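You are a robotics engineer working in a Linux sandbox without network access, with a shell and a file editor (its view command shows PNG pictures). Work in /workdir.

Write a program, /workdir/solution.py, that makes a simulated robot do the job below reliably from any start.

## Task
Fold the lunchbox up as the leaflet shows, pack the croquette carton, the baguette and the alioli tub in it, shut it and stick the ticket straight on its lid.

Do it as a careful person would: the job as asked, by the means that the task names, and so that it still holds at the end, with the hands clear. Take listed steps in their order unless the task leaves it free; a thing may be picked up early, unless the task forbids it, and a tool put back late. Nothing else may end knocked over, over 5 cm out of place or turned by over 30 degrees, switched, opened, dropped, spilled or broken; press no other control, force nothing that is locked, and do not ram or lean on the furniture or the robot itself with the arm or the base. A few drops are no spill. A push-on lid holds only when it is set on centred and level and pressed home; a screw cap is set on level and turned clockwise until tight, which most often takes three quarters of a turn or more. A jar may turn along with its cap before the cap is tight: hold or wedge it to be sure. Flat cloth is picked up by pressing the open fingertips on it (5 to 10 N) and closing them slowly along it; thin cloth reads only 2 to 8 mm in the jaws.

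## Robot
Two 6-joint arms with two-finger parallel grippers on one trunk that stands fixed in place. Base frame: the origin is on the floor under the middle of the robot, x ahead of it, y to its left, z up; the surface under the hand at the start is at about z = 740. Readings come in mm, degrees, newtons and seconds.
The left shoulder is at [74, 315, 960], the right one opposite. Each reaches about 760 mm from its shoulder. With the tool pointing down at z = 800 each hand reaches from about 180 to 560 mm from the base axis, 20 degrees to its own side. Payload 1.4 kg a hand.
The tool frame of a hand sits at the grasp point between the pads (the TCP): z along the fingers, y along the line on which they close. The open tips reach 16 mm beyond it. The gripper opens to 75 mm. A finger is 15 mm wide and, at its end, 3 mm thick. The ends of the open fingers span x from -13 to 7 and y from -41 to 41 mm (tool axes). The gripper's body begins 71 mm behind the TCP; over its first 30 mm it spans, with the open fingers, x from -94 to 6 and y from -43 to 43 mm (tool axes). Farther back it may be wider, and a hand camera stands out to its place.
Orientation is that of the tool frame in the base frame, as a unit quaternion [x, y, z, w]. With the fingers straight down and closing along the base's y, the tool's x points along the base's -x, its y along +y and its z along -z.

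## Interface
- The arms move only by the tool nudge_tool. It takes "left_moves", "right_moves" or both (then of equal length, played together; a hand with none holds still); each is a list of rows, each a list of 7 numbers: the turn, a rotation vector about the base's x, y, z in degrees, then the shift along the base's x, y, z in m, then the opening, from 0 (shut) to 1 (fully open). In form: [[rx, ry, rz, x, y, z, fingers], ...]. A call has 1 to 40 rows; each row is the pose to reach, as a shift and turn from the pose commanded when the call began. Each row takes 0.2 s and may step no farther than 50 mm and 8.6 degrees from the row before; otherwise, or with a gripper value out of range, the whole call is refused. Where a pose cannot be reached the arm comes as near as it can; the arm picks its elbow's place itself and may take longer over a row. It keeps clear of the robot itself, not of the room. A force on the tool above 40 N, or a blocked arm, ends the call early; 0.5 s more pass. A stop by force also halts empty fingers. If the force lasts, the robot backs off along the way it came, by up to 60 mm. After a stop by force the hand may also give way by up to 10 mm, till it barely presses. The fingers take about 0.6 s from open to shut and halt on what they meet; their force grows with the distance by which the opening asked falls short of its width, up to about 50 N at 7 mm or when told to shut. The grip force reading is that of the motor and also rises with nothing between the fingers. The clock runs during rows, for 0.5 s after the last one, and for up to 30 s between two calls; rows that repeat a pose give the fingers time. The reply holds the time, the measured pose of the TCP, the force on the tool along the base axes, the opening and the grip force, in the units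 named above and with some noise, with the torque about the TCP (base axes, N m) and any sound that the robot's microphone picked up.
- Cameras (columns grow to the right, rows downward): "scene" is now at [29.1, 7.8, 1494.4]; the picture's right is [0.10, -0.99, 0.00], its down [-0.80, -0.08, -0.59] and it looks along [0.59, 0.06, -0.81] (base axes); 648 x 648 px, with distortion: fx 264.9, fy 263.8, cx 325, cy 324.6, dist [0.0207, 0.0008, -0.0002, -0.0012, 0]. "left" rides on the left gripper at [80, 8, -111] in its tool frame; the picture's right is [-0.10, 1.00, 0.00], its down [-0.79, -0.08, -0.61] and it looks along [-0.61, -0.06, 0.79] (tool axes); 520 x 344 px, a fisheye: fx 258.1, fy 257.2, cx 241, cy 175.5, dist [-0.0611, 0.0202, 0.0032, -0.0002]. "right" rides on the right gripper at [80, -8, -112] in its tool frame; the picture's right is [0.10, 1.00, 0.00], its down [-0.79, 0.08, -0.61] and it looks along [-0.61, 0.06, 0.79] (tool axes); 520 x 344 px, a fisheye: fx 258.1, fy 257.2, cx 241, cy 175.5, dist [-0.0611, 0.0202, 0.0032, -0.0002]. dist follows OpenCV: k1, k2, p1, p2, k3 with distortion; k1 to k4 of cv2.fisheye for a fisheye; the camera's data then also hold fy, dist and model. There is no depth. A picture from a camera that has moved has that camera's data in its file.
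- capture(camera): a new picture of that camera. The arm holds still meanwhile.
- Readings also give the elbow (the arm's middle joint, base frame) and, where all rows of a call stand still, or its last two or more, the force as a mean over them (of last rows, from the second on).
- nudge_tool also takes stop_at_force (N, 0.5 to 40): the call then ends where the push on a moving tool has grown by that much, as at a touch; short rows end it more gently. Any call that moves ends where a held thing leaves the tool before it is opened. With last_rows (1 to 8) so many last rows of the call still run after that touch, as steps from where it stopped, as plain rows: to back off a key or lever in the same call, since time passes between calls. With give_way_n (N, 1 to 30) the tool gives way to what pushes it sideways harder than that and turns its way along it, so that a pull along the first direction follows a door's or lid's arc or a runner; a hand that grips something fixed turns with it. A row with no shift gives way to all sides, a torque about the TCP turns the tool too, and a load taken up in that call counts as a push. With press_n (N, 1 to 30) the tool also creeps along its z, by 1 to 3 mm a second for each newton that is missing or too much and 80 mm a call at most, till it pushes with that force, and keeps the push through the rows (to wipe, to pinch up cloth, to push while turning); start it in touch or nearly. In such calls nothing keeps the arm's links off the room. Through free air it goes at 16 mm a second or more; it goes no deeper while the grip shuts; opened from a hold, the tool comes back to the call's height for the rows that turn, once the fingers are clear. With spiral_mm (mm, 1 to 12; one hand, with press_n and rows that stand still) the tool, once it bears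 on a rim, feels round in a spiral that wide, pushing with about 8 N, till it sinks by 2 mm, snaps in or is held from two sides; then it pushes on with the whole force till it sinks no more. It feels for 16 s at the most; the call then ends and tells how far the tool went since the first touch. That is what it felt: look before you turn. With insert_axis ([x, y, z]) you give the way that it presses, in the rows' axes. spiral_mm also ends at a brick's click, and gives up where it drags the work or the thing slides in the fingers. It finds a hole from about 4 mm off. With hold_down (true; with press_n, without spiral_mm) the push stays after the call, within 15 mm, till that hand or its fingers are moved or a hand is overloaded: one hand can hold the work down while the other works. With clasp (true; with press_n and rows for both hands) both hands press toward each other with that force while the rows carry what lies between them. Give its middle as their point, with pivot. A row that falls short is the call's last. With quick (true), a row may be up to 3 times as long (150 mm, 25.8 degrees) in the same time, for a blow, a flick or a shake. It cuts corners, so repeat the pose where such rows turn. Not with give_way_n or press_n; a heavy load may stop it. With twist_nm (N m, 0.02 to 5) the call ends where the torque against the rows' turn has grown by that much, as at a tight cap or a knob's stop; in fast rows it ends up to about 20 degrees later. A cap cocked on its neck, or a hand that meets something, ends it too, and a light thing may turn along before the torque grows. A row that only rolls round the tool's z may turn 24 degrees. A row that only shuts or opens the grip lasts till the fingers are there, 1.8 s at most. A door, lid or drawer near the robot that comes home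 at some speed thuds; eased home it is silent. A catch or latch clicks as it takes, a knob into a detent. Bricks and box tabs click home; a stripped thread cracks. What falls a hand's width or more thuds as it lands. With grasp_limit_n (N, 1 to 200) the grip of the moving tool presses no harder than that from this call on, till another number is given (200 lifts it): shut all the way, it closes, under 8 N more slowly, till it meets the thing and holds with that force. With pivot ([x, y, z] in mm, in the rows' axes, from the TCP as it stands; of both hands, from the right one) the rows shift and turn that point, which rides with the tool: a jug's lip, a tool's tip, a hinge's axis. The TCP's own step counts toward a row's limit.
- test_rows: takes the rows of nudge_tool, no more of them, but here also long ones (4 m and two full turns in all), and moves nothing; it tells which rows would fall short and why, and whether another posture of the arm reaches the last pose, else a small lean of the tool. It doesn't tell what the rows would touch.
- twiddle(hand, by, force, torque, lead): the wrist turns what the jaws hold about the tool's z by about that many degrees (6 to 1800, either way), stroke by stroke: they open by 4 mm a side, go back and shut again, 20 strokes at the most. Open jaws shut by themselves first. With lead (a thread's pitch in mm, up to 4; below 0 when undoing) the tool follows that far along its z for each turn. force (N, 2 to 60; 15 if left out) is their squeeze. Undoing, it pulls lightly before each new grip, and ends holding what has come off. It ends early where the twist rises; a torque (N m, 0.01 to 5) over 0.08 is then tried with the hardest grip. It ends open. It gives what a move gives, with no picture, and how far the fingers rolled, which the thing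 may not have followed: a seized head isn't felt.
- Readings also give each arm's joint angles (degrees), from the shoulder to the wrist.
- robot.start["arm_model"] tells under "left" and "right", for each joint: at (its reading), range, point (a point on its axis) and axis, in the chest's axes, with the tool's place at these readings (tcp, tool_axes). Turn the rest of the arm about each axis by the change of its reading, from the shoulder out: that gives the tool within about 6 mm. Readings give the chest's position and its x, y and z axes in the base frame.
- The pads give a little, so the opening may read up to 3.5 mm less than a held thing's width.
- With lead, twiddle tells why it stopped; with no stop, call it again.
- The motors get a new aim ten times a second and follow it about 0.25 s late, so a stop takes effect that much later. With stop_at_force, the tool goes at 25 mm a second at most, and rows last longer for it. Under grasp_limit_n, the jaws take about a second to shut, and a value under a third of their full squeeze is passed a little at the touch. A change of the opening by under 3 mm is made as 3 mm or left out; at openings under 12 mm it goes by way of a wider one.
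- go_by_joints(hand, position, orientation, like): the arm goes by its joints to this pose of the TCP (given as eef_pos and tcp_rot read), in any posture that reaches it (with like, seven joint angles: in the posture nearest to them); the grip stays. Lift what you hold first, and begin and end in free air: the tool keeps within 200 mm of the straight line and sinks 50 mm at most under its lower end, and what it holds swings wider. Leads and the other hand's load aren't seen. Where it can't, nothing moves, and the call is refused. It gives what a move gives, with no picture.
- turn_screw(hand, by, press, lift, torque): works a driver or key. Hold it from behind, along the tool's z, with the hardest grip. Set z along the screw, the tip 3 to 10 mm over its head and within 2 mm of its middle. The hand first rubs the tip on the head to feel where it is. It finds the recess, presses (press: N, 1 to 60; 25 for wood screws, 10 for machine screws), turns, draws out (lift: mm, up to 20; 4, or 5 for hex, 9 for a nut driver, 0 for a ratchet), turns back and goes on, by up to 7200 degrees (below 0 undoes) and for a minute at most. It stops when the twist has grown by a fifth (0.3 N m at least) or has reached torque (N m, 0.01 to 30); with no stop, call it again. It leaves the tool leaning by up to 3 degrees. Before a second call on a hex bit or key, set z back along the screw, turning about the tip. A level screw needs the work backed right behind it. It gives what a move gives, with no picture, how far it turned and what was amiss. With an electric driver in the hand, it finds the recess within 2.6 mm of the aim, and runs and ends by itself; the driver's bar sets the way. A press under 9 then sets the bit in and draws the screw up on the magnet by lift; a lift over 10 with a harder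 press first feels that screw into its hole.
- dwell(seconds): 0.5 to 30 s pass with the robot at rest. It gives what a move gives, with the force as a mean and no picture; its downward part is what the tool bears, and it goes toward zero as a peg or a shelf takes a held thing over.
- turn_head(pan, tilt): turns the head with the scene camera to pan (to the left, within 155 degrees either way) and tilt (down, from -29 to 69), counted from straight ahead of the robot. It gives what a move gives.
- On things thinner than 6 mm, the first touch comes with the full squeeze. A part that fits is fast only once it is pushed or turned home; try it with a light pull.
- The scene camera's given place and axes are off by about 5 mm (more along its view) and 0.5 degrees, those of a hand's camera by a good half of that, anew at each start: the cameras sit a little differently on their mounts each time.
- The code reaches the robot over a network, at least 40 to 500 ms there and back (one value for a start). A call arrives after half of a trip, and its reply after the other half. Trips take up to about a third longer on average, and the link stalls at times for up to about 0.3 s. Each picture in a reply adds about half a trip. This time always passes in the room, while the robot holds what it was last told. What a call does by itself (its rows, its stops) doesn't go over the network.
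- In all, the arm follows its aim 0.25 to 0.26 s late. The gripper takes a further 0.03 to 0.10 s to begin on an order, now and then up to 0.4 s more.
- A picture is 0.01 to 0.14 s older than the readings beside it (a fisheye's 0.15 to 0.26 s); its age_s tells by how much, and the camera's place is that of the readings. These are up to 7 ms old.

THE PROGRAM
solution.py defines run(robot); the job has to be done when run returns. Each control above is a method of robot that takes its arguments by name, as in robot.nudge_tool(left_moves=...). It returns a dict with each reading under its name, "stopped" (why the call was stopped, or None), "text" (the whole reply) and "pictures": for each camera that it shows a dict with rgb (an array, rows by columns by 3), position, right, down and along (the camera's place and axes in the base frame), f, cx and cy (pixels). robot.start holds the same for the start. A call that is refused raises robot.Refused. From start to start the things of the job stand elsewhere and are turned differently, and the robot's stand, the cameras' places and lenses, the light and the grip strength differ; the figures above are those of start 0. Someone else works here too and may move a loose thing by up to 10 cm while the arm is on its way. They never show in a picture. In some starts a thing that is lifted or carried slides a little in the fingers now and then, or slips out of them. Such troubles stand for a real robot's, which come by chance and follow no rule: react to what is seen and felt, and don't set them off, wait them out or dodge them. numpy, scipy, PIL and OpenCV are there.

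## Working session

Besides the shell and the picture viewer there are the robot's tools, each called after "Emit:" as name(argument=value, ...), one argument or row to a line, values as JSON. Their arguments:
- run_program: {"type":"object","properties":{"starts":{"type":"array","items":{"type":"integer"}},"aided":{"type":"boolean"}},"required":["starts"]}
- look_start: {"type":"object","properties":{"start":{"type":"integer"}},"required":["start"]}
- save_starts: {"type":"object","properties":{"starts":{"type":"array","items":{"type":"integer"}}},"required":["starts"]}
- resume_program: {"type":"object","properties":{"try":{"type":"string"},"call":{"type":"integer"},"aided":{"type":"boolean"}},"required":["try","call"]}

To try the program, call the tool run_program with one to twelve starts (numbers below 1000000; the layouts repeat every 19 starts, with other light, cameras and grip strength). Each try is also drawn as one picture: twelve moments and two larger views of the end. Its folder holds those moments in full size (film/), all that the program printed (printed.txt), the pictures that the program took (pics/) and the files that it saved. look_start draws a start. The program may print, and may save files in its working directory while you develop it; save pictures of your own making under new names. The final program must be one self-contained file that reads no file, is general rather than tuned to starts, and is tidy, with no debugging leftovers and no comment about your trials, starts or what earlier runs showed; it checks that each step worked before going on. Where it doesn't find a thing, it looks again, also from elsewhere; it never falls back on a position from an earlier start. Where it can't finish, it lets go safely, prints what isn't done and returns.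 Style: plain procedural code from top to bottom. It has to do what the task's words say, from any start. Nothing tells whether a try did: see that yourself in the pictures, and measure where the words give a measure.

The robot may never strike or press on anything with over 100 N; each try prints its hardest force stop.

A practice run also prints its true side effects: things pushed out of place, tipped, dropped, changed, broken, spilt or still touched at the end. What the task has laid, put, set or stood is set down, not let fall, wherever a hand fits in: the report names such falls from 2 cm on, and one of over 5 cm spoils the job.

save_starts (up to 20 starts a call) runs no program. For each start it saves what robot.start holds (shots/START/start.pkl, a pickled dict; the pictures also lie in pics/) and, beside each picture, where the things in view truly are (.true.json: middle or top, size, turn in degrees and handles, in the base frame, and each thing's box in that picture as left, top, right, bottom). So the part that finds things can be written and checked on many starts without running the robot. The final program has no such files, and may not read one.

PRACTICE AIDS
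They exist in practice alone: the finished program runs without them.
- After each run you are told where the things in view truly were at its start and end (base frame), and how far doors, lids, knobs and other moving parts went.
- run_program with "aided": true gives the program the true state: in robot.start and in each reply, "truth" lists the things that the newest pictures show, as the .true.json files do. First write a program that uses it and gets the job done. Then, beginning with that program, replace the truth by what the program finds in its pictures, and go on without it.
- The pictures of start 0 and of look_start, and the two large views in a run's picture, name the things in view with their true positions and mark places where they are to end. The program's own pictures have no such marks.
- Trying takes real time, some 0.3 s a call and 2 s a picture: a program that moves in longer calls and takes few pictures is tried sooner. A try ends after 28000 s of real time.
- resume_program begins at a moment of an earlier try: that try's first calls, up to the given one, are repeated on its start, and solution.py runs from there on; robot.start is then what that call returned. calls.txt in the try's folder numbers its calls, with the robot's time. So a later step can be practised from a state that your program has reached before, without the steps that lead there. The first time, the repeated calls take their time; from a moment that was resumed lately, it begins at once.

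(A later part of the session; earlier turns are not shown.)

View /workdir/tmp/all0.png

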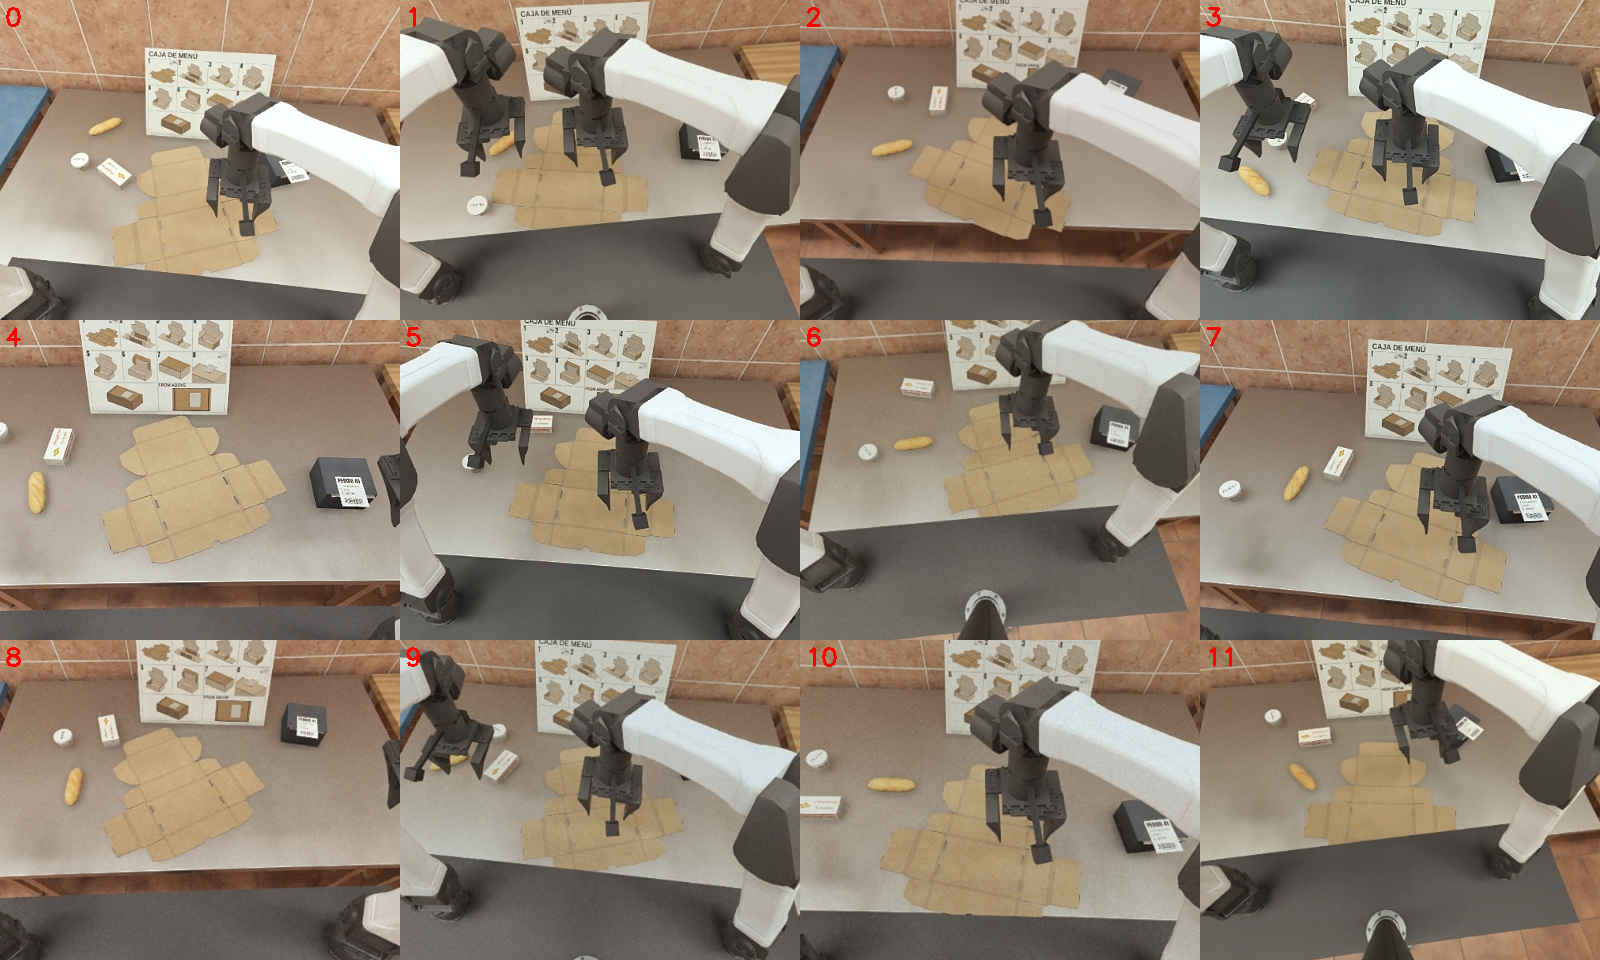

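```bash
cd /workdir; cat > tmp/k.py <<'E'
import pickle,json
for s in (0,4,8):
    d=pickle.load(open(f'shots/{s}/start.pkl','rb'))
    print(d['arm_model'])
for s in (4,8):
    T={}
    for c in ('scene','left','right'):
        for t in json.load(open(f'shots/{s}/pics/000_{c}.true.json'))['things']: T[t['name']]=t
    for t in T.values(): print({k:v for k,v in t.items() if k!='box'})
import cv2
im=cv2.imread('shots/4/pics/000_scene.png')
cv2.imwrite('tmp/a.png',cv2.resize(im[140:440,190:530],None,fx=4,fy=4,interpolation=cv2.INTER_CUBIC))
E
python3 tmp/k.py
```

```text
{'left': {'at': [-47.53, 4.16, 0.0, 93.55, 82.29, 90.23, -46.91], 'range': [[-148.0, 173.0], [-88.0, 118.0], [0.0, 0.0], [2.0, 175.0], [-88.0, 88.0], [2.0, 178.0], [-118.0, 118.0]], 'point': [[60.0, 300.0, -40.9], [73.5, 314.7, 0.0], [73.5, 314.7, 0.0], [86.4, 328.9, 263.3], [255.8, 513.9, 289.9], [282.5, 543.0, 215.9], [255.7, 514.0, 180.6]], 'axis': [[0.0, 0.0, -1.0], [-0.7376, 0.6752, 0.0], [0.0, 0.0, 0.0], [-0.7376, 0.6752, 0.0], [-0.7376, 0.6752, 0.0], [0.6752, 0.7376, -0.0001], [0.003, -0.0027, 1.0]], 'slides': [False, False, False, False, False, False, False], 'tcp': [211.3, 513.9, 49.7], 'tool_axes': [[-0.9999, -0.0108, 0.003], [-0.0108, 0.9999, 0.0027], [-0.003, 0.0027, -1.0]]}, 'right': {'at': [44.68, 17.7, 0.0, 89.74, 72.17, 89.4, 44.15], 'range': [[-148.0, 173.0], [-88.0, 118.0], [0.0, 0.0], [2.0, 175.0], [-88.0, 88.0], [2.0, 178.0], [-118.0, 118.0]], 'point': [[60.0, -300.0, -40.9], [74.2, -285.9, 0.0], [74.2, -285.9, 0.0], [131.3, -229.5, 251.5], [310.3, -52.5, 235.3], [338.7, -24.4, 161.6], [310.6, -51.7, 126.0]], 'axis': [[0.0, 0.0, 1.0], [-0.7031, 0.7111, 0.0], [0.0, 0.0, 0.0], [-0.7031, 0.7111, 0.0], [-0.7031, 0.7111, 0.0], [-0.7111, -0.7031, -0.0067], [-0.0026, 0.0122, -0.9999]], 'slides':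 [False, False, False, False, False, False, False], 'tcp': [266.2, -50.5, -4.9], 'tool_axes': [[-1.0, -0.0092, 0.0025], [-0.0091, 0.9999, 0.0123], [-0.0026, 0.0122, -0.9999]]}}
{'left': {'at': [-44.15, 4.72, 0.0, 101.66, 73.96, 90.28, -43.76], 'range': [[-148.0, 173.0], [-88.0, 118.0], [0.0, 0.0], [2.0, 175.0], [-88.0, 88.0], [2.0, 178.0], [-118.0, 118.0]], 'point': [[60.0, 300.0, -40.9], [74.4, 313.9, 0.0], [74.4, 313.9, 0.0], [89.9, 329.0, 263.1], [270.8, 504.5, 251.6], [298.8, 531.8, 177.4], [270.1, 504.2, 142.3]], 'axis': [[0.0, 0.0, -1.0], [-0.6965, 0.7175, 0.0], [0.0, 0.0, 0.0], [-0.6965, 0.7175, 0.0], [-0.6965, 0.7175, 0.0], [0.7175, 0.6965, -0.0059], [0.0077, 0.0006, 1.0]], 'slides': [False, False, False, False, False, False, False], 'tcp': [225.1, 503.9, 11.6], 'tool_axes': [[-0.9999, -0.0068, 0.0077], [-0.0068, 1.0, -0.0005], [-0.0077, -0.0006, -1.0]]}, 'right': {'at': [-22.41, 6.79, 0.0, 104.18, 70.01, 90.68, -21.99], 'range': [[-148.0, 173.0], [-88.0, 118.0], [0.0, 0.0], [2.0, 175.0], [-88.0, 88.0], [2.0, 178.0], [-118.0, 118.0]], 'point': [[60.0, -300.0, -40.9], [78.5, -307.6, 0.0], [78.5, -307.6, 0.0], [107.3, -319.5, 262.2], [338.7, -414.9, 230.5], [374.0, -429.5, 155.8], [336.8, -414.6, 121.2]], 'axis': [[0.0, 0.0, 1.0], [0.3812, 0.9245, 0.0], [0.0, 0.0, 0.0], [0.3812, 0.9245, 0.0], [0.3812, 0.9245, 0.0], [-0.9244, 0.3811, 0.0171], [-0.0203, -0.0045, -0.9998]], 'slides': [False, False, False, False, False, False, False], 'tcp': [290.2, -414.9, -8.9], 'tool_axes': [[-0.9998, 0.0072, 0.0203], [0.0071, 1.0, -0.0046], [-0.0203, -0.0045, -0.9998]]}}
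{'left': {'at': [-39.07, 4.66, 0.0, 97.63, 77.77, 90.69, -38.73], 'range': [[-148.0, 173.0], [-88.0, 118.0], [0.0, 0.0], [2.0, 175.0], [-88.0, 88.0], [2.0, 178.0], [-118.0, 118.0]], 'point': [[60.0, 300.0, -40.9], [75.5, 312.6, 0.0], [75.5, 312.6, 0.0], [92.2, 326.1, 263.1], [288.0, 485.0, 269.6], [318.6, 509.9, 195.6], [287.6, 485.3, 160.3]], 'axis': [[0.0, 0.0, -1.0], [-0.6303, 0.7763, 0.0], [0.0, 0.0, 0.0], [-0.6303, 0.7763, 0.0], [-0.6303, 0.7763, 0.0], [0.7763, 0.6303, -0.001], [0.0084, -0.0087, 0.9999]], 'slides': [False, False, False, False, False, False, False], 'tcp': [242.5, 486.2, 29.7], 'tool_axes': [[-0.9999, -0.006, 0.0083], [-0.0059, 0.9999, 0.0088], [-0.0084, 0.0087, -0.9999]]}, 'right': {'at': [-27.05, 5.96, 0.0, 94.07, 79.84, 90.55, -26.6], 'range': [[-148.0, 173.0], [-88.0, 118.0], [0.0, 0.0], [2.0, 175.0], [-88.0, 88.0], [2.0, 178.0], [-118.0, 118.0]], 'point': [[60.0, -300.0, -40.9], [77.8, -309.1, 0.0], [77.8, -309.1, 0.0], [102.3, -321.5, 262.6], [326.4, -436.0, 279.0], [361.7, -454.1, 205.1], [326.5, -436.5, 169.7]], 'axis': [[0.0, 0.0, 1.0], [0.4548, 0.8906, 0.0], [0.0, 0.0, 0.0], [0.4548, 0.8906, 0.0], [0.4548, 0.8906, 0.0], [-0.8906, 0.4548, -0.0023], [-0.0024, -0.0096, -1.0]], 'slides': [False, False, False, False, False, False, False], 'tcp': [282.2, -437.4, 38.8], 'tool_axes': [[-1.0, 0.0078, 0.0023], [0.0078, 0.9999, -0.0096], [-0.0024, -0.0096, -1.0]]}}
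{'name': 'lunchbox', 'centre': [444.0, -32.0, 741.0], 'size': [206.0, 123.0, 3.0], 'yaw': -69.0, 'tilt': 0, 'foot_top_z': [740.0, 743.0]}
{'name': 'croquette carton', 'centre': [621.0, 348.0, 756.0], 'size': [110.0, 52.0, 32.0], 'yaw': -4.0, 'tilt': 0, 'foot_top_z': [740.0, 772.0]}
{'name': 'lunchbox inside', 'top': [447.0, -30.0, 743.0], 'size': [162.0, 96.0], 'yaw': -69.0}
{'name': 'baguette', 'centre': [476.0, 380.0, 755.0], 'size': [129.0, 41.0, 31.0], 'yaw': -166.0, 'tilt': 0, 'foot_top_z': [740.0, 771.0]}
{'name': 'alioli tub', 'centre': [664.0, 527.0, 762.0], 'size': [56.0, 56.0, 43.0], 'yaw': -119.0, 'tilt': 0, 'foot_top_z': [740.0, 783.0]}
{'name': 'ticket', 'centre': [428.0, -394.0, 815.0], 'size': [60.0, 80.0, 0.0], 'yaw': -93.0, 'tilt': 0, 'foot_top_z': [815.0, 816.0]}
{'name': 'label feeder', 'centre': [471.0, -396.0, 777.0], 'size': [120.0, 118.0, 75.0], 'yaw': -93.0, 'tilt': 0, 'foot_top_z': [740.0, 815.0]}
{'name': 'lunchbox right front ear', 'centre': [403.0, -183.0, 741.0], 'handles': [[415.0, -203.0, 741.0]], 'moves': 'turns', 'axis': [-0.93, -0.36, 0.0], 'pivot': [392.0, -159.0, 741.0], 'now': -0.0, 'shut_open': [90.0, 0.0]}
{'name': 'lunchbox right inner wall', 'centre': [516.0, -223.0, 741.0], 'handles': [[525.0, -244.0, 741.0]], 'moves': 'turns', 'axis': [-0.93, -0.36, 0.0], 'pivot': [505.0, -194.0, 741.0], 'now': 0.0, 'shut_open': [90.0, 0.0]}
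{'name': 'lunchbox right wall top', 'centre': [504.0, -191.0, 741.0], 'moves': 'turns', 'axis': [-0.93, -0.36, 0.0], 'pivot': [503.0, -187.0, 741.0], 'now': 0.0, 'shut_open': [90.0, 0.0]}
{'name': 'lunchbox right outer wall', 'centre': [492.0, -158.0, 741.0], 'moves': 'turns', 'axis': [-0.93, -0.36, 0.0], 'pivot': [480.0, -128.0, 741.0], 'now': 0.0, 'shut_open': [90.0, 0.0]}
{'name': 'lunchbox front wall', 'centre': [357.0, -65.0, 741.0], 'moves': 'turns', 'axis': [-0.36, 0.93, 0.0], 'pivot': [386.0, -54.0, 741.0], 'now': 0.0, 'shut_open': [90.0, 0.0]}
{'name': 'lunchbox left inner wall', 'centre': [371.0, 159.0, 741.0], 'handles': [[363.0, 181.0, 741.0]], 'moves': 'turns', 'axis': [0.93, 0.36, 0.0], 'pivot': [382.0, 130.0, 741.0], 'now': 0.0, 'shut_open': [90.0, 0.0]}
{'name': 'lunchbox', 'centre': [432.0, -19.0, 741.0], 'size': [206.0, 123.0, 3.0], 'yaw': -64.0, 'tilt': 0, 'foot_top_z': [740.0, 743.0]}
{'name': 'croquette carton', 'centre': [712.0, 230.0, 756.0], 'size': [110.0, 52.0, 32.0], 'yaw': -166.0, 'tilt': 0, 'foot_top_z': [740.0, 772.0]}
{'name': 'lunchbox inside', 'top': [435.0, -17.0, 743.0], 'size': [162.0, 96.0], 'yaw': -64.0}
{'name': 'baguette', 'centre': [501.0, 314.0, 755.0], 'size': [129.0, 41.0, 31.0], 'yaw': -2.0, 'tilt': 0, 'foot_top_z': [740.0, 771.0]}
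{'name': 'alioli tub', 'centre': [672.0, 366.0, 762.0], 'size': [56.0, 56.0, 43.0], 'yaw': -1.0, 'tilt': 0, 'foot_top_z': [740.0, 783.0]}
{'name': 'ticket', 'centre': [652.0, -394.0, 815.0], 'size': [60.0, 80.0, 0.0], 'yaw': -103.0, 'tilt': 0, 'foot_top_z': [815.0, 816.0]}
{'name': 'lunchbox right front ear', 'centre': [404.0, -173.0, 741.0], 'handles': [[417.0, -191.0, 741.0]], 'moves': 'turns', 'axis': [-0.9, -0.43, 0.0], 'pivot': [390.0, -149.0, 741.0], 'now': -0.0, 'shut_open': [90.0, 0.0]}
{'name': 'lunchbox left inner wall', 'centre': [343.0, 165.0, 741.0], 'handles': [[333.0, 186.0, 741.0]], 'moves': 'turns', 'axis': [0.9, 0.43, 0.0], 'pivot': [357.0, 137.0, 741.0], 'now': 0.0, 'shut_open': [90.0, 0.0]}
{'name': 'lunchbox right inner wall', 'centre': [520.0, -203.0, 741.0], 'handles': [[530.0, -224.0, 741.0]], 'moves': 'turns', 'axis': [-0.9, -0.43, 0.0], 'pivot': [506.0, -175.0, 741.0], 'now': 0.0, 'shut_open': [90.0, 0.0]}
{'name': 'lunchbox right wall top', 'centre': [505.0, -172.0, 741.0], 'moves': 'turns', 'axis': [-0.9, -0.43, 0.0], 'pivot': [504.0, -169.0, 741.0], 'now': 0.0, 'shut_open': [90.0, 0.0]}
{'name': 'lunchbox left wall top', 'centre': [358.0, 134.0, 741.0], 'moves': 'turns', 'axis': [0.9, 0.43, 0.0], 'pivot': [360.0, 131.0, 741.0], 'now': 0.0, 'shut_open': [90.0, 0.0]}
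{'name': 'lunchbox right outer wall', 'centre': [490.0, -140.0, 741.0], 'moves': 'turns', 'axis': [-0.9, -0.43, 0.0], 'pivot': [476.0, -112.0, 741.0], 'now': 0.0, 'shut_open': [90.0, 0.0]}
```

View /workdir/tmp/a.png

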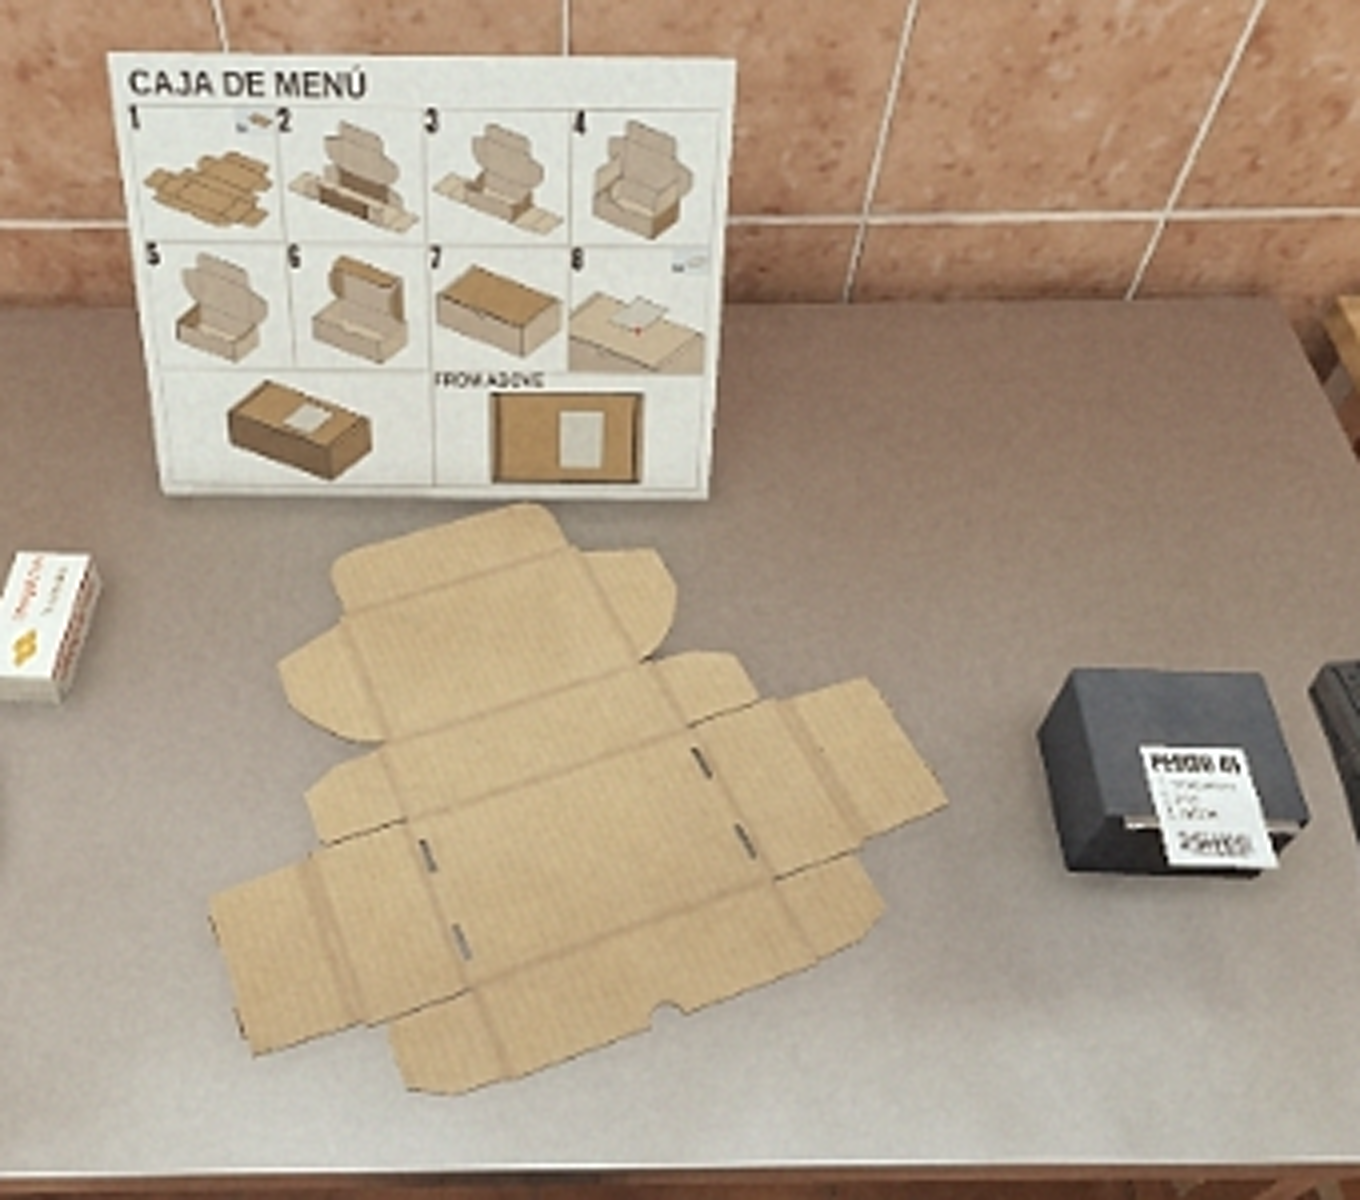

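```bash
cd /workdir; cat > lib0.py <<'E'
import numpy as np, cv2
from scipy.spatial.transform import Rotation as Rot
from scipy.optimize import least_squares
np.set_printoptions(precision=1, suppress=True, linewidth=200)
A=np.array
def rv(v): return Rot.from_rotvec(np.radians(v)).as_matrix()
def tov(R): return np.degrees(Rot.from_matrix(R).as_rotvec())
DOWN=np.diag([-1.,1,-1])
def unit(v):
    v=A(v,float); return v/np.linalg.norm(v)
def frame(z,x):
    z=unit(z); x=A(x,float); x=unit(x-z*(x@z)); return np.c_[x,np.cross(z,x),z]
J=[0,1,3,4,5,6]
class Kin:
    def __init__(s,start,hand):
        m=start['arm_model'][hand]
        s.at=A(m['at'])[J]; s.rng=A(m['range'])[J]; s.pt=A(m['point'])[J]+[0,0,960]; s.ax=A(m['axis'])[J]
        s.ax/=np.linalg.norm(s.ax,axis=1)[:,None]
        s.tcp=A(m['tcp'])+[0,0,960]; s.R0=Rot.from_matrix(A(m['tool_axes']).T).as_matrix()
    def fk(s,q,full=False):
        R=np.eye(3); t=np.zeros(3); P=[];X=[]
        for i in range(6):
            P.append(R@s.pt[i]+t); X.append(R@s.ax[i])
            Ri=cv2.Rodrigues(s.ax[i]*np.radians(q[i]-s.at[i]))[0]
            t=t+R@(s.pt[i]-Ri@s.pt[i]); R=R@Ri
        if full: return R@s.tcp+t,R@s.R0,A(P),A(X)
        return R@s.tcp+t,R@s.R0
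    def ik(s,p,R,q0=None,it=60):
        q=A(s.at if q0 is None else q0,float).copy()
        for _ in range(it):
            pp,RR,P,X=s.fk(q,True)
            e=np.r_[p-pp,200*cv2.Rodrigues(R@RR.T)[0].ravel()]
            if np.linalg.norm(e)<0.05: break
            Jm=np.r_[np.cross(X,pp-P).T,200*X.T]
            dq=np.degrees(np.linalg.solve(Jm.T@Jm+100*np.eye(6),Jm.T@e))
            dq*=min(1,20/np.abs(dq).max())
            q=np.clip(q+dq,s.rng[:,0],s.rng[:,1])
        return q,np.linalg.norm(e)
class Bot:
    def __init__(s,robot):
        s.r=robot; s.last=robot.start
        s.cmd={h:s.pose(h) for h in ('left','right')}
        s.grip={h:min(1,s.last[h+'_finger_gap']/75) for h in ('left','right')}
    def pose(s,h):
        return A(s.last[h+'_eef_pos'],float),Rot.from_quat(s.last[h+'_tcp_rot']).as_matrix()
    def rows(s,h,wps,step=40,turn=7):
        p,R=s.cmd[h]; g=s.grip[h]; out=[]
        for (p1,R1,g1) in wps:
            p1=p if p1 is None else A(p1,float); R1=R if R1 is None else R1; g1=g if g1 is None else g1
            v=tov(R1@R.T); n=int(max(1,np.ceil(np.linalg.norm(p1-p)/step),np.ceil(np.linalg.norm(v)/turn)))
            for i in range(1,n+1): out.append((p+(p1-p)*i/n,rv(v*i/n)@R,g1))
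            p,R,g=p1,R1,g1
        return out
    def move(s,left=None,right=None,step=40,turn=7,**kw):
        T={h:s.rows(h,w,step,turn) for h,w in (('left',left),('right',right)) if w}
        n=max(len(t) for t in T.values())
        for t in T.values(): t+= [t[-1]]*(n-len(t))
        for i in range(0,n,40):
            a={}
            for h,t in T.items():
                p0,R0=s.cmd[h]
                a[h+'_moves']=[[*map(float,tov(R@R0.T)),*map(float,(p-p0)/1000),float(g)] for p,R,g in t[i:i+40]]
            s.last=s.r.nudge_tool(**a,**kw)
            for h,t in T.items():
                p,R,g=t[i:i+40][-1]; s.cmd[h]=(p,R); s.grip[h]=g
            if s.last['stopped']:
                print('STOPPED',s.last['stopped'])
                for h in T: s.cmd[h]=s.pose(h)
                break
        return s.last
    def show(s,tag=''):
        for h in ('left','right'):
            p,R=s.pose(h); print(tag,h,p,'err',p-s.cmd[h][0],tov(R@s.cmd[h][1].T),'F',s.last[h+'_contact_force'],'gap',s.last[h+'_finger_gap'],'q',s.last[h+'_joint angles'])
CAM_AL=A([-0.61,-0.06,0.79])
E
cat > solution.py <<'E'
from lib0 import *
def run(robot):
    b=Bot(robot)
    print(robot.start['text'])
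    print([m for m in dir(robot) if not m.startswith('_')])
    # leaflet
    R=rv([0,-35,0])@DOWN
    r=b.move(right=[([520,-60,1000],R,1)]); print(r['text']); print(r.keys(), r['pictures'].keys()); b.show()
    r=robot.capture(camera='right'); print(r['text']); print(r.keys())
    for t in r['truth']: print(t)
    for y,z in ((-100,1020),(60,1020),(60,940),(-100,940)):
        r=b.move(right=[([700,y,z],rv([0,-45,0])@DOWN,1)]); b.show()
        r=robot.capture(camera='right')
    r=b.move(right=[([450,-30,950],DOWN,1)]); b.show()
    r=robot.capture(camera='right')
    r=robot.capture(camera='scene')
    for t in r['truth']: print(t)
E
```

```text
(no output)
```

Emit:
run_program(
  starts=[4],
  aided=true,
)

```text
start 4: the program crashed; ended at 0 s after 0 calls; force stops 0; side effects: none; picture: runs/002_start4/film.png
truly, at the start (base frame, mm): lunchbox middle [444.0, -32.0, 741.0], turned -69.0 degrees; croquette carton middle [621.0, 348.0, 756.0], turned -4.0 degrees; lunchbox inside top [447.0, -30.0, 743.0], turned -69.0 degrees; baguette middle [476.0, 380.0, 755.0], turned -166.0 degrees; alioli tub middle [664.0, 527.0, 762.0], turned -119.0 degrees; ticket middle [428.0, -394.0, 815.0], turned -93.0 degrees; label feeder middle [471.0, -396.0, 777.0], turned -93.0 degrees; lunchbox right front ear middle [403.0, -183.0, 741.0], turned to -0.0 degrees (shut 90.0, open 0.0); lunchbox right inner wall middle [516.0, -223.0, 741.0], turned to 0.0 degrees (shut 90.0, open 0.0); lunchbox right wall top middle [504.0, -191.0, 741.0], turned to 0.0 degrees (shut 90.0, open 0.0); lunchbox right outer wall middle [492.0, -158.0, 741.0], turned to 0.0 degrees (shut 90.0, open 0.0); lunchbox front wall middle [357.0, -65.0, 741.0],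 turned to 0.0 degrees (shut 90.0, open 0.0); lunchbox left inner wall middle [371.0, 159.0, 741.0], turned to 0.0 degrees (shut 90.0, open 0.0)
truly, at the end (base frame, mm): lunchbox middle [444.0, -32.0, 741.0], turned -69.0 degrees; croquette carton middle [621.0, 348.0, 756.0], turned -4.0 degrees; lunchbox inside top [447.0, -30.0, 743.0], turned -69.0 degrees; baguette middle [476.0, 380.0, 755.0], turned -166.0 degrees; alioli tub middle [664.0, 527.0, 762.0], turned -119.0 degrees; ticket middle [428.0, -394.0, 815.0], turned -93.0 degrees; label feeder middle [471.0, -396.0, 777.0], turned -93.0 degrees; lunchbox right front ear middle [403.0, -183.0, 741.0], turned to -0.0 degrees (shut 90.0, open 0.0); lunchbox right inner wall middle [516.0, -223.0, 741.0], turned to 0.0 degrees (shut 90.0, open 0.0); lunchbox right wall top middle [504.0, -191.0, 741.0], turned to 0.0 degrees (shut 90.0, open 0.0); lunchbox right outer wall middle [492.0, -158.0, 741.0], turned to 0.0 degrees (shut 90.0, open 0.0); lunchbox front wall middle [357.0, -65.0, 741.0], turned to 0.0 degrees (shut 90.0, open 0.0); lunchbox left inner wall middle [371.0, 159.0, 741.0], turned to 0.0 degrees (shut 90.0, open 0.0)
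truly, parts that move: lunchbox right front ear turns from 90 (shut) to 0 (open) degrees: -0 at the start, -0 to -0 on the way, -0 at the end; lunchbox right inner wall turns from 90 (shut) to 0 (open) degrees: 0 at the start, 0 to 0 on the way, 0 at the end; lunchbox right wall top turns from 90 (shut) to 0 (open) degrees: 0 at the start, 0 to 0 on the way, 0 at the end; lunchbox right outer wall turns from 90 (shut) to 0 (open) degrees: 0 at the start, 0 to 0 on the way, 0 at the end; lunchbox front wall turns from 90 (shut) to 0 (open) degrees: 0 at the start, 0 to 0 on the way, 0 at the end; lunchbox left inner wall turns from 90 (shut) to 0 (open) degrees: 0 at the start, 0 to 0 on the way, 0 at the end
Traceback (most recent call last):
  File "solution.py", line 1, in <module>
    from lib0 import *
ModuleNotFoundError: No module named 'lib0'
```

```bash
cd /workdir; tail -n +2 solution.py > e1.py; cat lib0.py e1.py > solution.py; ls runs/*
```

```text
film
film.png
pics
printed.txt
solution.py
```

Emit:
run_program(
  starts=[4],
  aided=true,
)

```text
start 4: the program ran to its end; ended at 16 s after 13 calls; force stops 0; side effects: none; picture: runs/003_start4/film.png
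truly, at the start (base frame, mm): lunchbox middle [444.0, -32.0, 741.0], turned -69.0 degrees; croquette carton middle [621.0, 348.0, 756.0], turned -4.0 degrees; lunchbox inside top [447.0, -30.0, 743.0], turned -69.0 degrees; baguette middle [476.0, 380.0, 755.0], turned -166.0 degrees; alioli tub middle [664.0, 527.0, 762.0], turned -119.0 degrees; ticket middle [428.0, -394.0, 815.0], turned -93.0 degrees; label feeder middle [471.0, -396.0, 777.0], turned -93.0 degrees; lunchbox right front ear middle [403.0, -183.0, 741.0], turned to -0.0 degrees (shut 90.0, open 0.0); lunchbox right inner wall middle [516.0, -223.0, 741.0], turned to 0.0 degrees (shut 90.0, open 0.0); lunchbox right wall top middle [504.0, -191.0, 741.0], turned to 0.0 degrees (shut 90.0, open 0.0); lunchbox right outer wall middle [492.0, -158.0, 741.0], turned to 0.0 degrees (shut 90.0, open 0.0); lunchbox front wall middle [357.0, -65.0, 741.0], turned to 0.0 degrees (shut 90.0, open 0.0); lunchbox left inner wall middle [371.0, 159.0, 741.0], turned to 0.0 degrees (shut 90.0, open 0.0)
truly, at the end (base frame, mm): lunchbox middle [444.0, -32.0, 741.0], turned -69.0 degrees; croquette carton middle [621.0, 348.0, 756.0], turned -4.0 degrees; lunchbox inside top [447.0, -30.0, 743.0], turned -69.0 degrees; baguette middle [476.0, 380.0, 755.0], turned -166.0 degrees; alioli tub middle [664.0, 527.0, 762.0], turned -119.0 degrees; ticket middle [428.0, -394.0, 815.0], turned -93.0 degrees; lunchbox right front ear middle [403.0, -183.0, 741.0], turned to -0.0 degrees (shut 90.0, open 0.0); lunchbox front wall middle [357.0, -65.0, 741.0], turned to 0.0 degrees (shut 90.0, open 0.0); lunchbox right outer wall middle [492.0, -158.0, 741.0], turned to 0.0 degrees (shut 90.0, open 0.0); lunchbox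 right wall top middle [504.0, -191.0, 741.0], turned to 0.0 degrees (shut 90.0, open 0.0); lunchbox right inner wall middle [516.0, -223.0, 741.0], turned to 0.0 degrees (shut 90.0, open 0.0); lunchbox left front ear middle [313.0, 55.0, 741.0], turned to -0.0 degrees (shut 90.0, open 0.0); lunchbox right back ear middle [575.0, -118.0, 741.0], turned to 0.0 degrees (shut 90.0, open 0.0); label feeder middle [471.0, -396.0, 777.0], turned -93.0 degrees; lunchbox back wall middle [531.0, 1.0, 741.0], turned to -0.0 degrees (shut 90.0, open 0.0); lunchbox left outer wall middle [396.0, 94.0, 741.0], turned to 0.0 degrees (shut 90.0, open 0.0)
truly, parts that move: lunchbox right front ear turns from 90 (shut) to 0 (open) degrees: -0 at the start, -0 to -0 on the way, -0 at the end; lunchbox right inner wall turns from 90 (shut) to 0 (open) degrees: 0 at the start, 0 to 0 on the way, 0 at the end; lunchbox right wall top turns from 90 (shut) to 0 (open) degrees: 0 at the start, 0 to 0 on the way, 0 at the end; lunchbox right outer wall turns from 90 (shut) to 0 (open) degrees: 0 at the start, 0 to 0 on the way, 0 at the end; lunchbox front wall turns from 90 (shut) to 0 (open) degrees: 0 at the start, 0 to 0 on the way, 0 at the end; lunchbox left inner wall turns from 90 (shut) to 0 (open) degrees: 0 at the start, 0 to 0 on the way, 0 at the end; lunchbox back wall turns from 90 (shut) to 0 (open) degrees: -0 at the start, -0 to -0 on the way, -0 at the end; lunchbox right back ear turns from 90 (shut) to 0 (open) degrees: 0 at the start, 0 to 0 on the way, 0 at the end
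'foot_top_z': [740.0, 772.0]}
{'name': 'lunchbox inside', 'top': [447.0, -30.0, 743.0], 'size': [162.0, 96.0], 'yaw': -69.0}
{'name': 'baguette', 'centre': [476.0, 380.0, 755.0], 'size': [129.0, 41.0, 31.0], 'yaw': -166.0, 'tilt': 0, 'foot_top_z': [740.0, 771.0]}
{'name': 'alioli tub', 'centre': [664.0, 527.0, 762.0], 'size': [56.0, 56.0, 43.0], 'yaw': -119.0, 'tilt': 0, 'foot_top_z': [740.0, 783.0]}
{'name': 'ticket', 'centre': [428.0, -394.0, 815.0], 'size': [60.0, 80.0, 0.0], 'yaw': -93.0, 'tilt': 0, 'foot_top_z': [815.0, 816.0]}
{'name': 'lunchbox right front ear', 'centre': [403.0, -183.0, 741.0], 'handles': [[415.0, -203.0, 741.0]], 'moves': 'turns', 'axis': [-0.93, -0.36, 0.0], 'pivot': [392.0, -159.0, 741.0], 'now': -0.0, 'shut_open': [90.0, 0.0]}
{'name': 'lunchbox front wall', 'centre': [357.0, -65.0, 741.0], 'moves': 'turns', 'axis': [-0.36, 0.93, 0.0], 'pivot': [386.0, -54.0, 741.0], 'now': 0.0, 'shut_open': [90.0, 0.0]}
{'name': 'lunchbox right outer wall', 'centre': [492.0, -158.0, 741.0], 'moves': 'turns', 'axis': [-0.93, -0.36, 0.0], 'pivot': [480.0, -128.0, 741.0], 'now': 0.0, 'shut_open': [90.0, 0.0]}
{'name': 'lunchbox right wall top', 'centre': [504.0, -191.0, 741.0], 'moves': 'turns', 'axis': [-0.93, -0.36, 0.0], 'pivot': [503.0, -187.0, 741.0], 'now': 0.0, 'shut_open': [90.0, 0.0]}
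{'name': 'lunchbox right inner wall', 'centre': [516.0, -223.0, 741.0], 'handles': [[525.0, -244.0, 741.0]], 'moves': 'turns', 'axis': [-0.93, -0.36, 0.0], 'pivot': [505.0, -194.0, 741.0], 'now': 0.0, 'shut_open': [90.0, 0.0]}
{'name': 'lunchbox left front ear', 'centre': [313.0, 55.0, 741.0], 'handles': [[308.0, 77.0, 741.0]], 'moves': 'turns', 'axis': [0.93, 0.36, 0.0], 'pivot': [320.0, 28.0, 741.0], 'now': -0.0, 'shut_open': [90.0, 0.0]}
{'name': 'lunchbox right back ear', 'centre': [575.0, -118.0, 741.0], 'handles': [[579.0, -140.0, 741.0]], 'moves': 'turns', 'axis': [-0.93, -0.36, 0.0], 'pivot': [567.0, -92.0, 741.0], 'now': 0.0, 'shut_open': [90.0, 0.0]}
{'name': 'label feeder', 'centre': [471.0, -396.0, 777.0], 'size': [120.0, 118.0, 75.0], 'yaw': -93.0, 'tilt': 0, 'foot_top_z': [740.0, 815.0]}
{'name': 'lunchbox back wall', 'centre': [531.0, 1.0, 741.0], 'moves': 'turns', 'axis': [0.36, -0.93, 0.0], 'pivot': [501.0, -10.0, 741.0], 'now': -0.0, 'shut_open': [90.0, 0.0]}
{'name': 'lunchbox left outer wall', 'centre': [396.0, 94.0, 741.0], 'moves': 'turns', 'axis': [0.93, 0.36, 0.0], 'pivot': [407.0, 65.0, 741.0], 'now': 0.0, 'shut_open': [90.0, 0.0]}
```

```bash
cd /workdir; R=runs/003_start4; ls $R $R/pics $R/film; sed -n 21,200p $R/printed.txt | grep -v "^{'name" | cut -c1-260; cat $R/calls.txt | cut -c1-200
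```

```text
runs/003_start4:
calls.txt
film
film.png
pics
printed.txt
solution.py

runs/003_start4/film:
00_0s.png
01_0s.png
02_5s.png
03_5s.png
04_5s.png
05_11s.png
06_11s.png
07_15s.png
08_15s.png
09_15s.png
10_16s.png
11_16s.png

runs/003_start4/pics:
000_left.json
000_left.png
000_right.json
000_right.png
000_scene.json
000_scene.png
002_right.json
002_right.png
005_right.json
005_right.png
007_right.json
007_right.png
009_right.json
009_right.png
012_right.json
012_right.png
014_right.json
014_right.png
015_scene.json
015_scene.png
['Refused', 'start']
time: 3.1
left_eef_pos: [225.3, 503.6, 971.6]
left_tcp_rot: [-0.003, 1.0, 0.0, -0.004]
left_contact_force: [0.3, -0.1, -0.9]
left_moment: [0.01, -0.02, -0.02]
left_finger_gap: 75.0
left_grasp_force: 0.2
left_joint angles: [-44.1, 4.7, 0.0, 101.7, 74.0, 90.3, -43.7]
left_elbow: [90.0, 329.1, 1223.0]
right_eef_pos: [519.0, -58.1, 1004.9]
right_tcp_rot: [-0.006, 0.953, 0.013, 0.303]
right_contact_force: [-5.4, -3.1, -3.1]
right_moment: [0.05, -0.02, 0.04]
right_finger_gap: 75.0
right_grasp_force: 0.0
right_joint angles: [30.7, 37.1, 0.0, 53.2, 57.6, 105.7, 25.6]
right_elbow: [214.0, -208.2, 1170.1]
right joints allow a turn about the tool's z of: [90.0, -150.0]
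chest position: [0.1, -0.0, 960.1]
chest axes: [[1.0, 0.0001, 0.0], [-0.0001, 1.0, 0.0], [0.0, 0.0, 1.0]]
head pan, tilt: [-0.7, 56.4]
dict_keys(['stopped', 'text', 'time', 'left_eef_pos', 'left_tcp_rot', 'left_contact_force', 'left_moment', 'left_finger_gap', 'left_grasp_force', 'left_joint angles', 'left_elbow', 'right_eef_pos', 'right_tcp_rot', 'right_contact_force', 'right_moment', 'right
 left [225.3 503.6 971.6] err [-0.1 -0.1  0. ] [-0.   0.1 -0.1] F [0.3, -0.1, -0.9] gap 75.0 q [-44.1, 4.7, 0.0, 101.7, 74.0, 90.3, -43.7]
 right [ 519.   -58.1 1004.9] err [-1.   1.9  4.9] [ 1.2 -0.3  1.1] F [-5.4, -3.1, -3.1] gap 75.0 q [30.7, 37.1, 0.0, 53.2, 57.6, 105.7, 25.6]
taken
dict_keys(['stopped', 'text', 'taken', 'truth', 'pictures'])
 left [225.4 503.6 971.6] err [ 0.  -0.1  0. ] [-0.   0.1 -0.1] F [-0.5, -0.7, 1.0] gap 75.0 q [-44.1, 4.7, 0.0, 101.7, 74.0, 90.3, -43.7]
 right [ 589.7  -71.7 1018.6] err [-110.3   28.3   -1.4] [ 2.   3.6 -1. ] F [-2.6, -1.6, -0.2] gap 75.0 q [26.4, 55.5, 0.0, 19.6, 66.2, 106.2, 22.4]
 left [225.4 503.6 971.6] err [ 0.  -0.1  0. ] [-0.   0.1 -0.1] F [-0.2, -0.4, -0.4] gap 75.0 q [-44.1, 4.7, 0.0, 101.7, 74.0, 90.3, -43.7]
 right [ 582.2  -75.1 1015.8] err [-117.8 -135.1   -4.2] [ 0.6  5.5 -0.5] F [-2.9, -1.2, -0.1] gap 75.0 q [26.4, 56.7, 0.0, 16.9, 69.8, 106.3, 21.7]
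 left [225.4 503.6 971.6] err [ 0.  -0.1  0. ] [-0.   0.1 -0.1] F [0.4, -0.5, 0.7] gap 75.0 q [-44.1, 4.7, 0.0, 101.7, 74.0, 90.3, -43.7]
 right [569.2 -81.5 899.8] err [-130.8 -141.5  -40.2] [-2.6 12.1 -0.6] F [6.0, 2.4, -0.8] gap 75.0 q [26.5, 49.5, 0.0, 55.1, 46.3, 106.3, 21.8]
 left [225.4 503.6 971.6] err [ 0.  -0.1  0. ] [-0.   0.1 -0.1] F [0.1, -0.4, -0.4] gap 75.0 q [-44.1, 4.7, 0.0, 101.7, 74.0, 90.3, -43.7]
 right [ 579.3 -233.7  913.3] err [-120.7 -133.7  -26.7] [-0.4  8.7 -2.1] F [5.4, 0.3, 0.1] gap 75.0 q [8.7, 34.7, 0.0, 79.0, 30.6, 96.8, 8.5]
 left [225.4 503.6 971.6] err [ 0.  -0.1  0. ] [-0.   0.1 -0.1] F [-0.1, -0.3, -0.4] gap 75.0 q [-44.1, 4.7, 0.0, 101.7, 74.0, 90.3, -43.7]
 right [ 340.4 -161.7  929.3] err [-109.6 -131.7  -20.7] [-0.5  6.1  0.5] F [3.8, 1.6, 0.0] gap 75.0 q [22.3, 24.0, 0.0, 88.3, 73.5, 88.1, 21.8]
1 3.1 s nudge_tool
2 3.5 s capture
3 5.0 s nudge_tool
4 5.5 s capture
5 6.8 s nudge_tool
6 7.2 s capture
7 8.8 s nudge_tool
8 9.2 s capture
9 11.1 s nudge_tool
10 11.5 s capture
11 14.2 s nudge_tool
12 14.7 s capture
13 15.3 s capture
```

View /workdir/runs/003_start4/film.png

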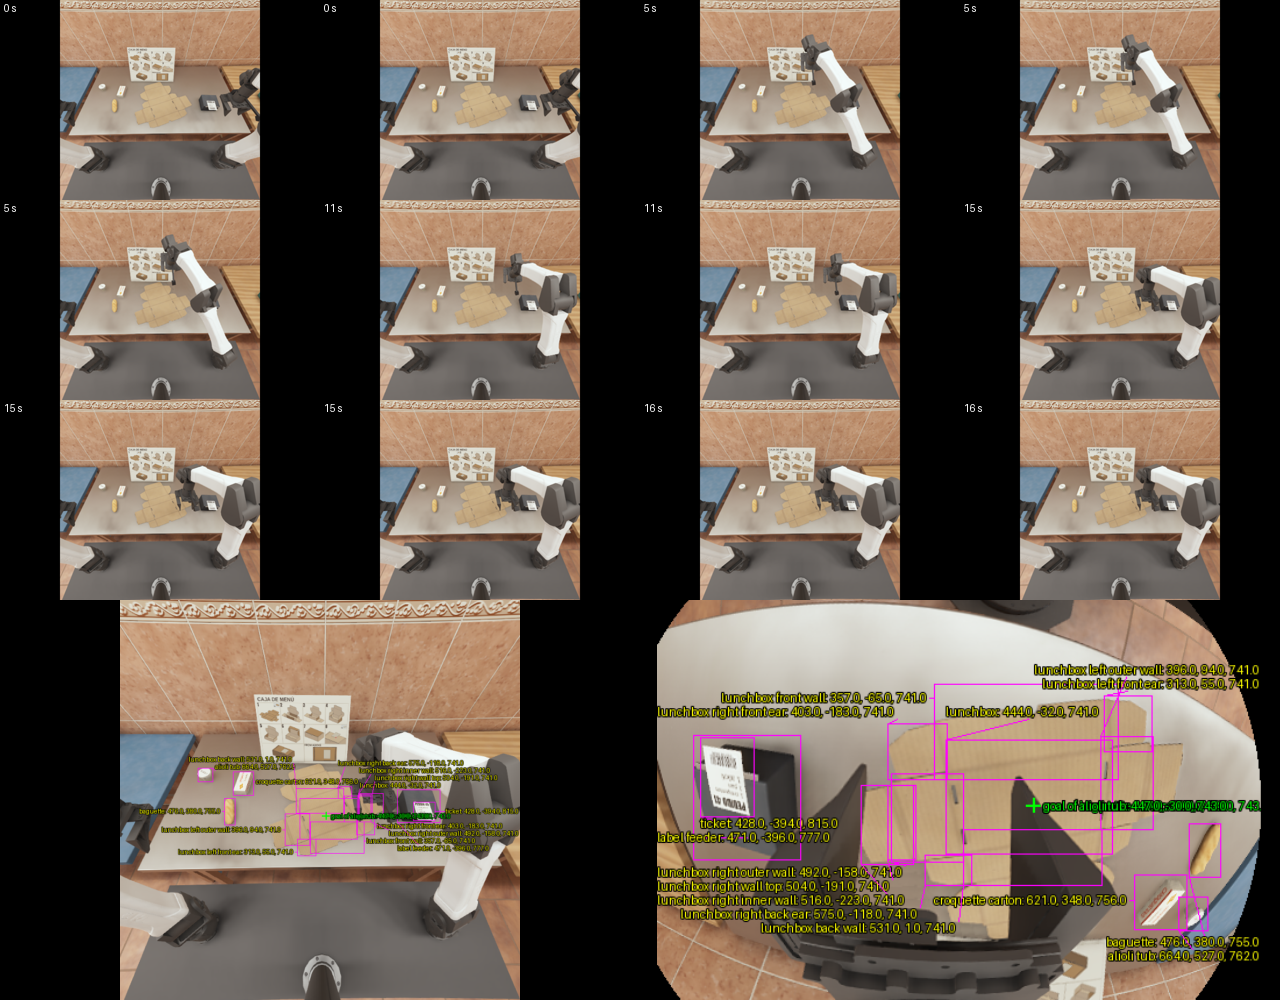

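```bash
cd /workdir; R=runs/003_start4/pics; python3 -c "
import cv2,numpy as np
ims=[cv2.imread('$R/%s_right.png'%n)[::-1,::-1] for n in ('002','005','009','014')]
cv2.imwrite('tmp/a.png',cv2.resize(np.vstack([np.hstack(ims[:2]),np.hstack(ims[2:])]),None,fx=1.4,fy=1.4,interpolation=cv2.INTER_CUBIC))
"; python3 -c "
import cv2; print(cv2.imread('/workdir/runs/003_start4/film/03_5s.png').shape)"
```

```text
(400, 640, 3)
```

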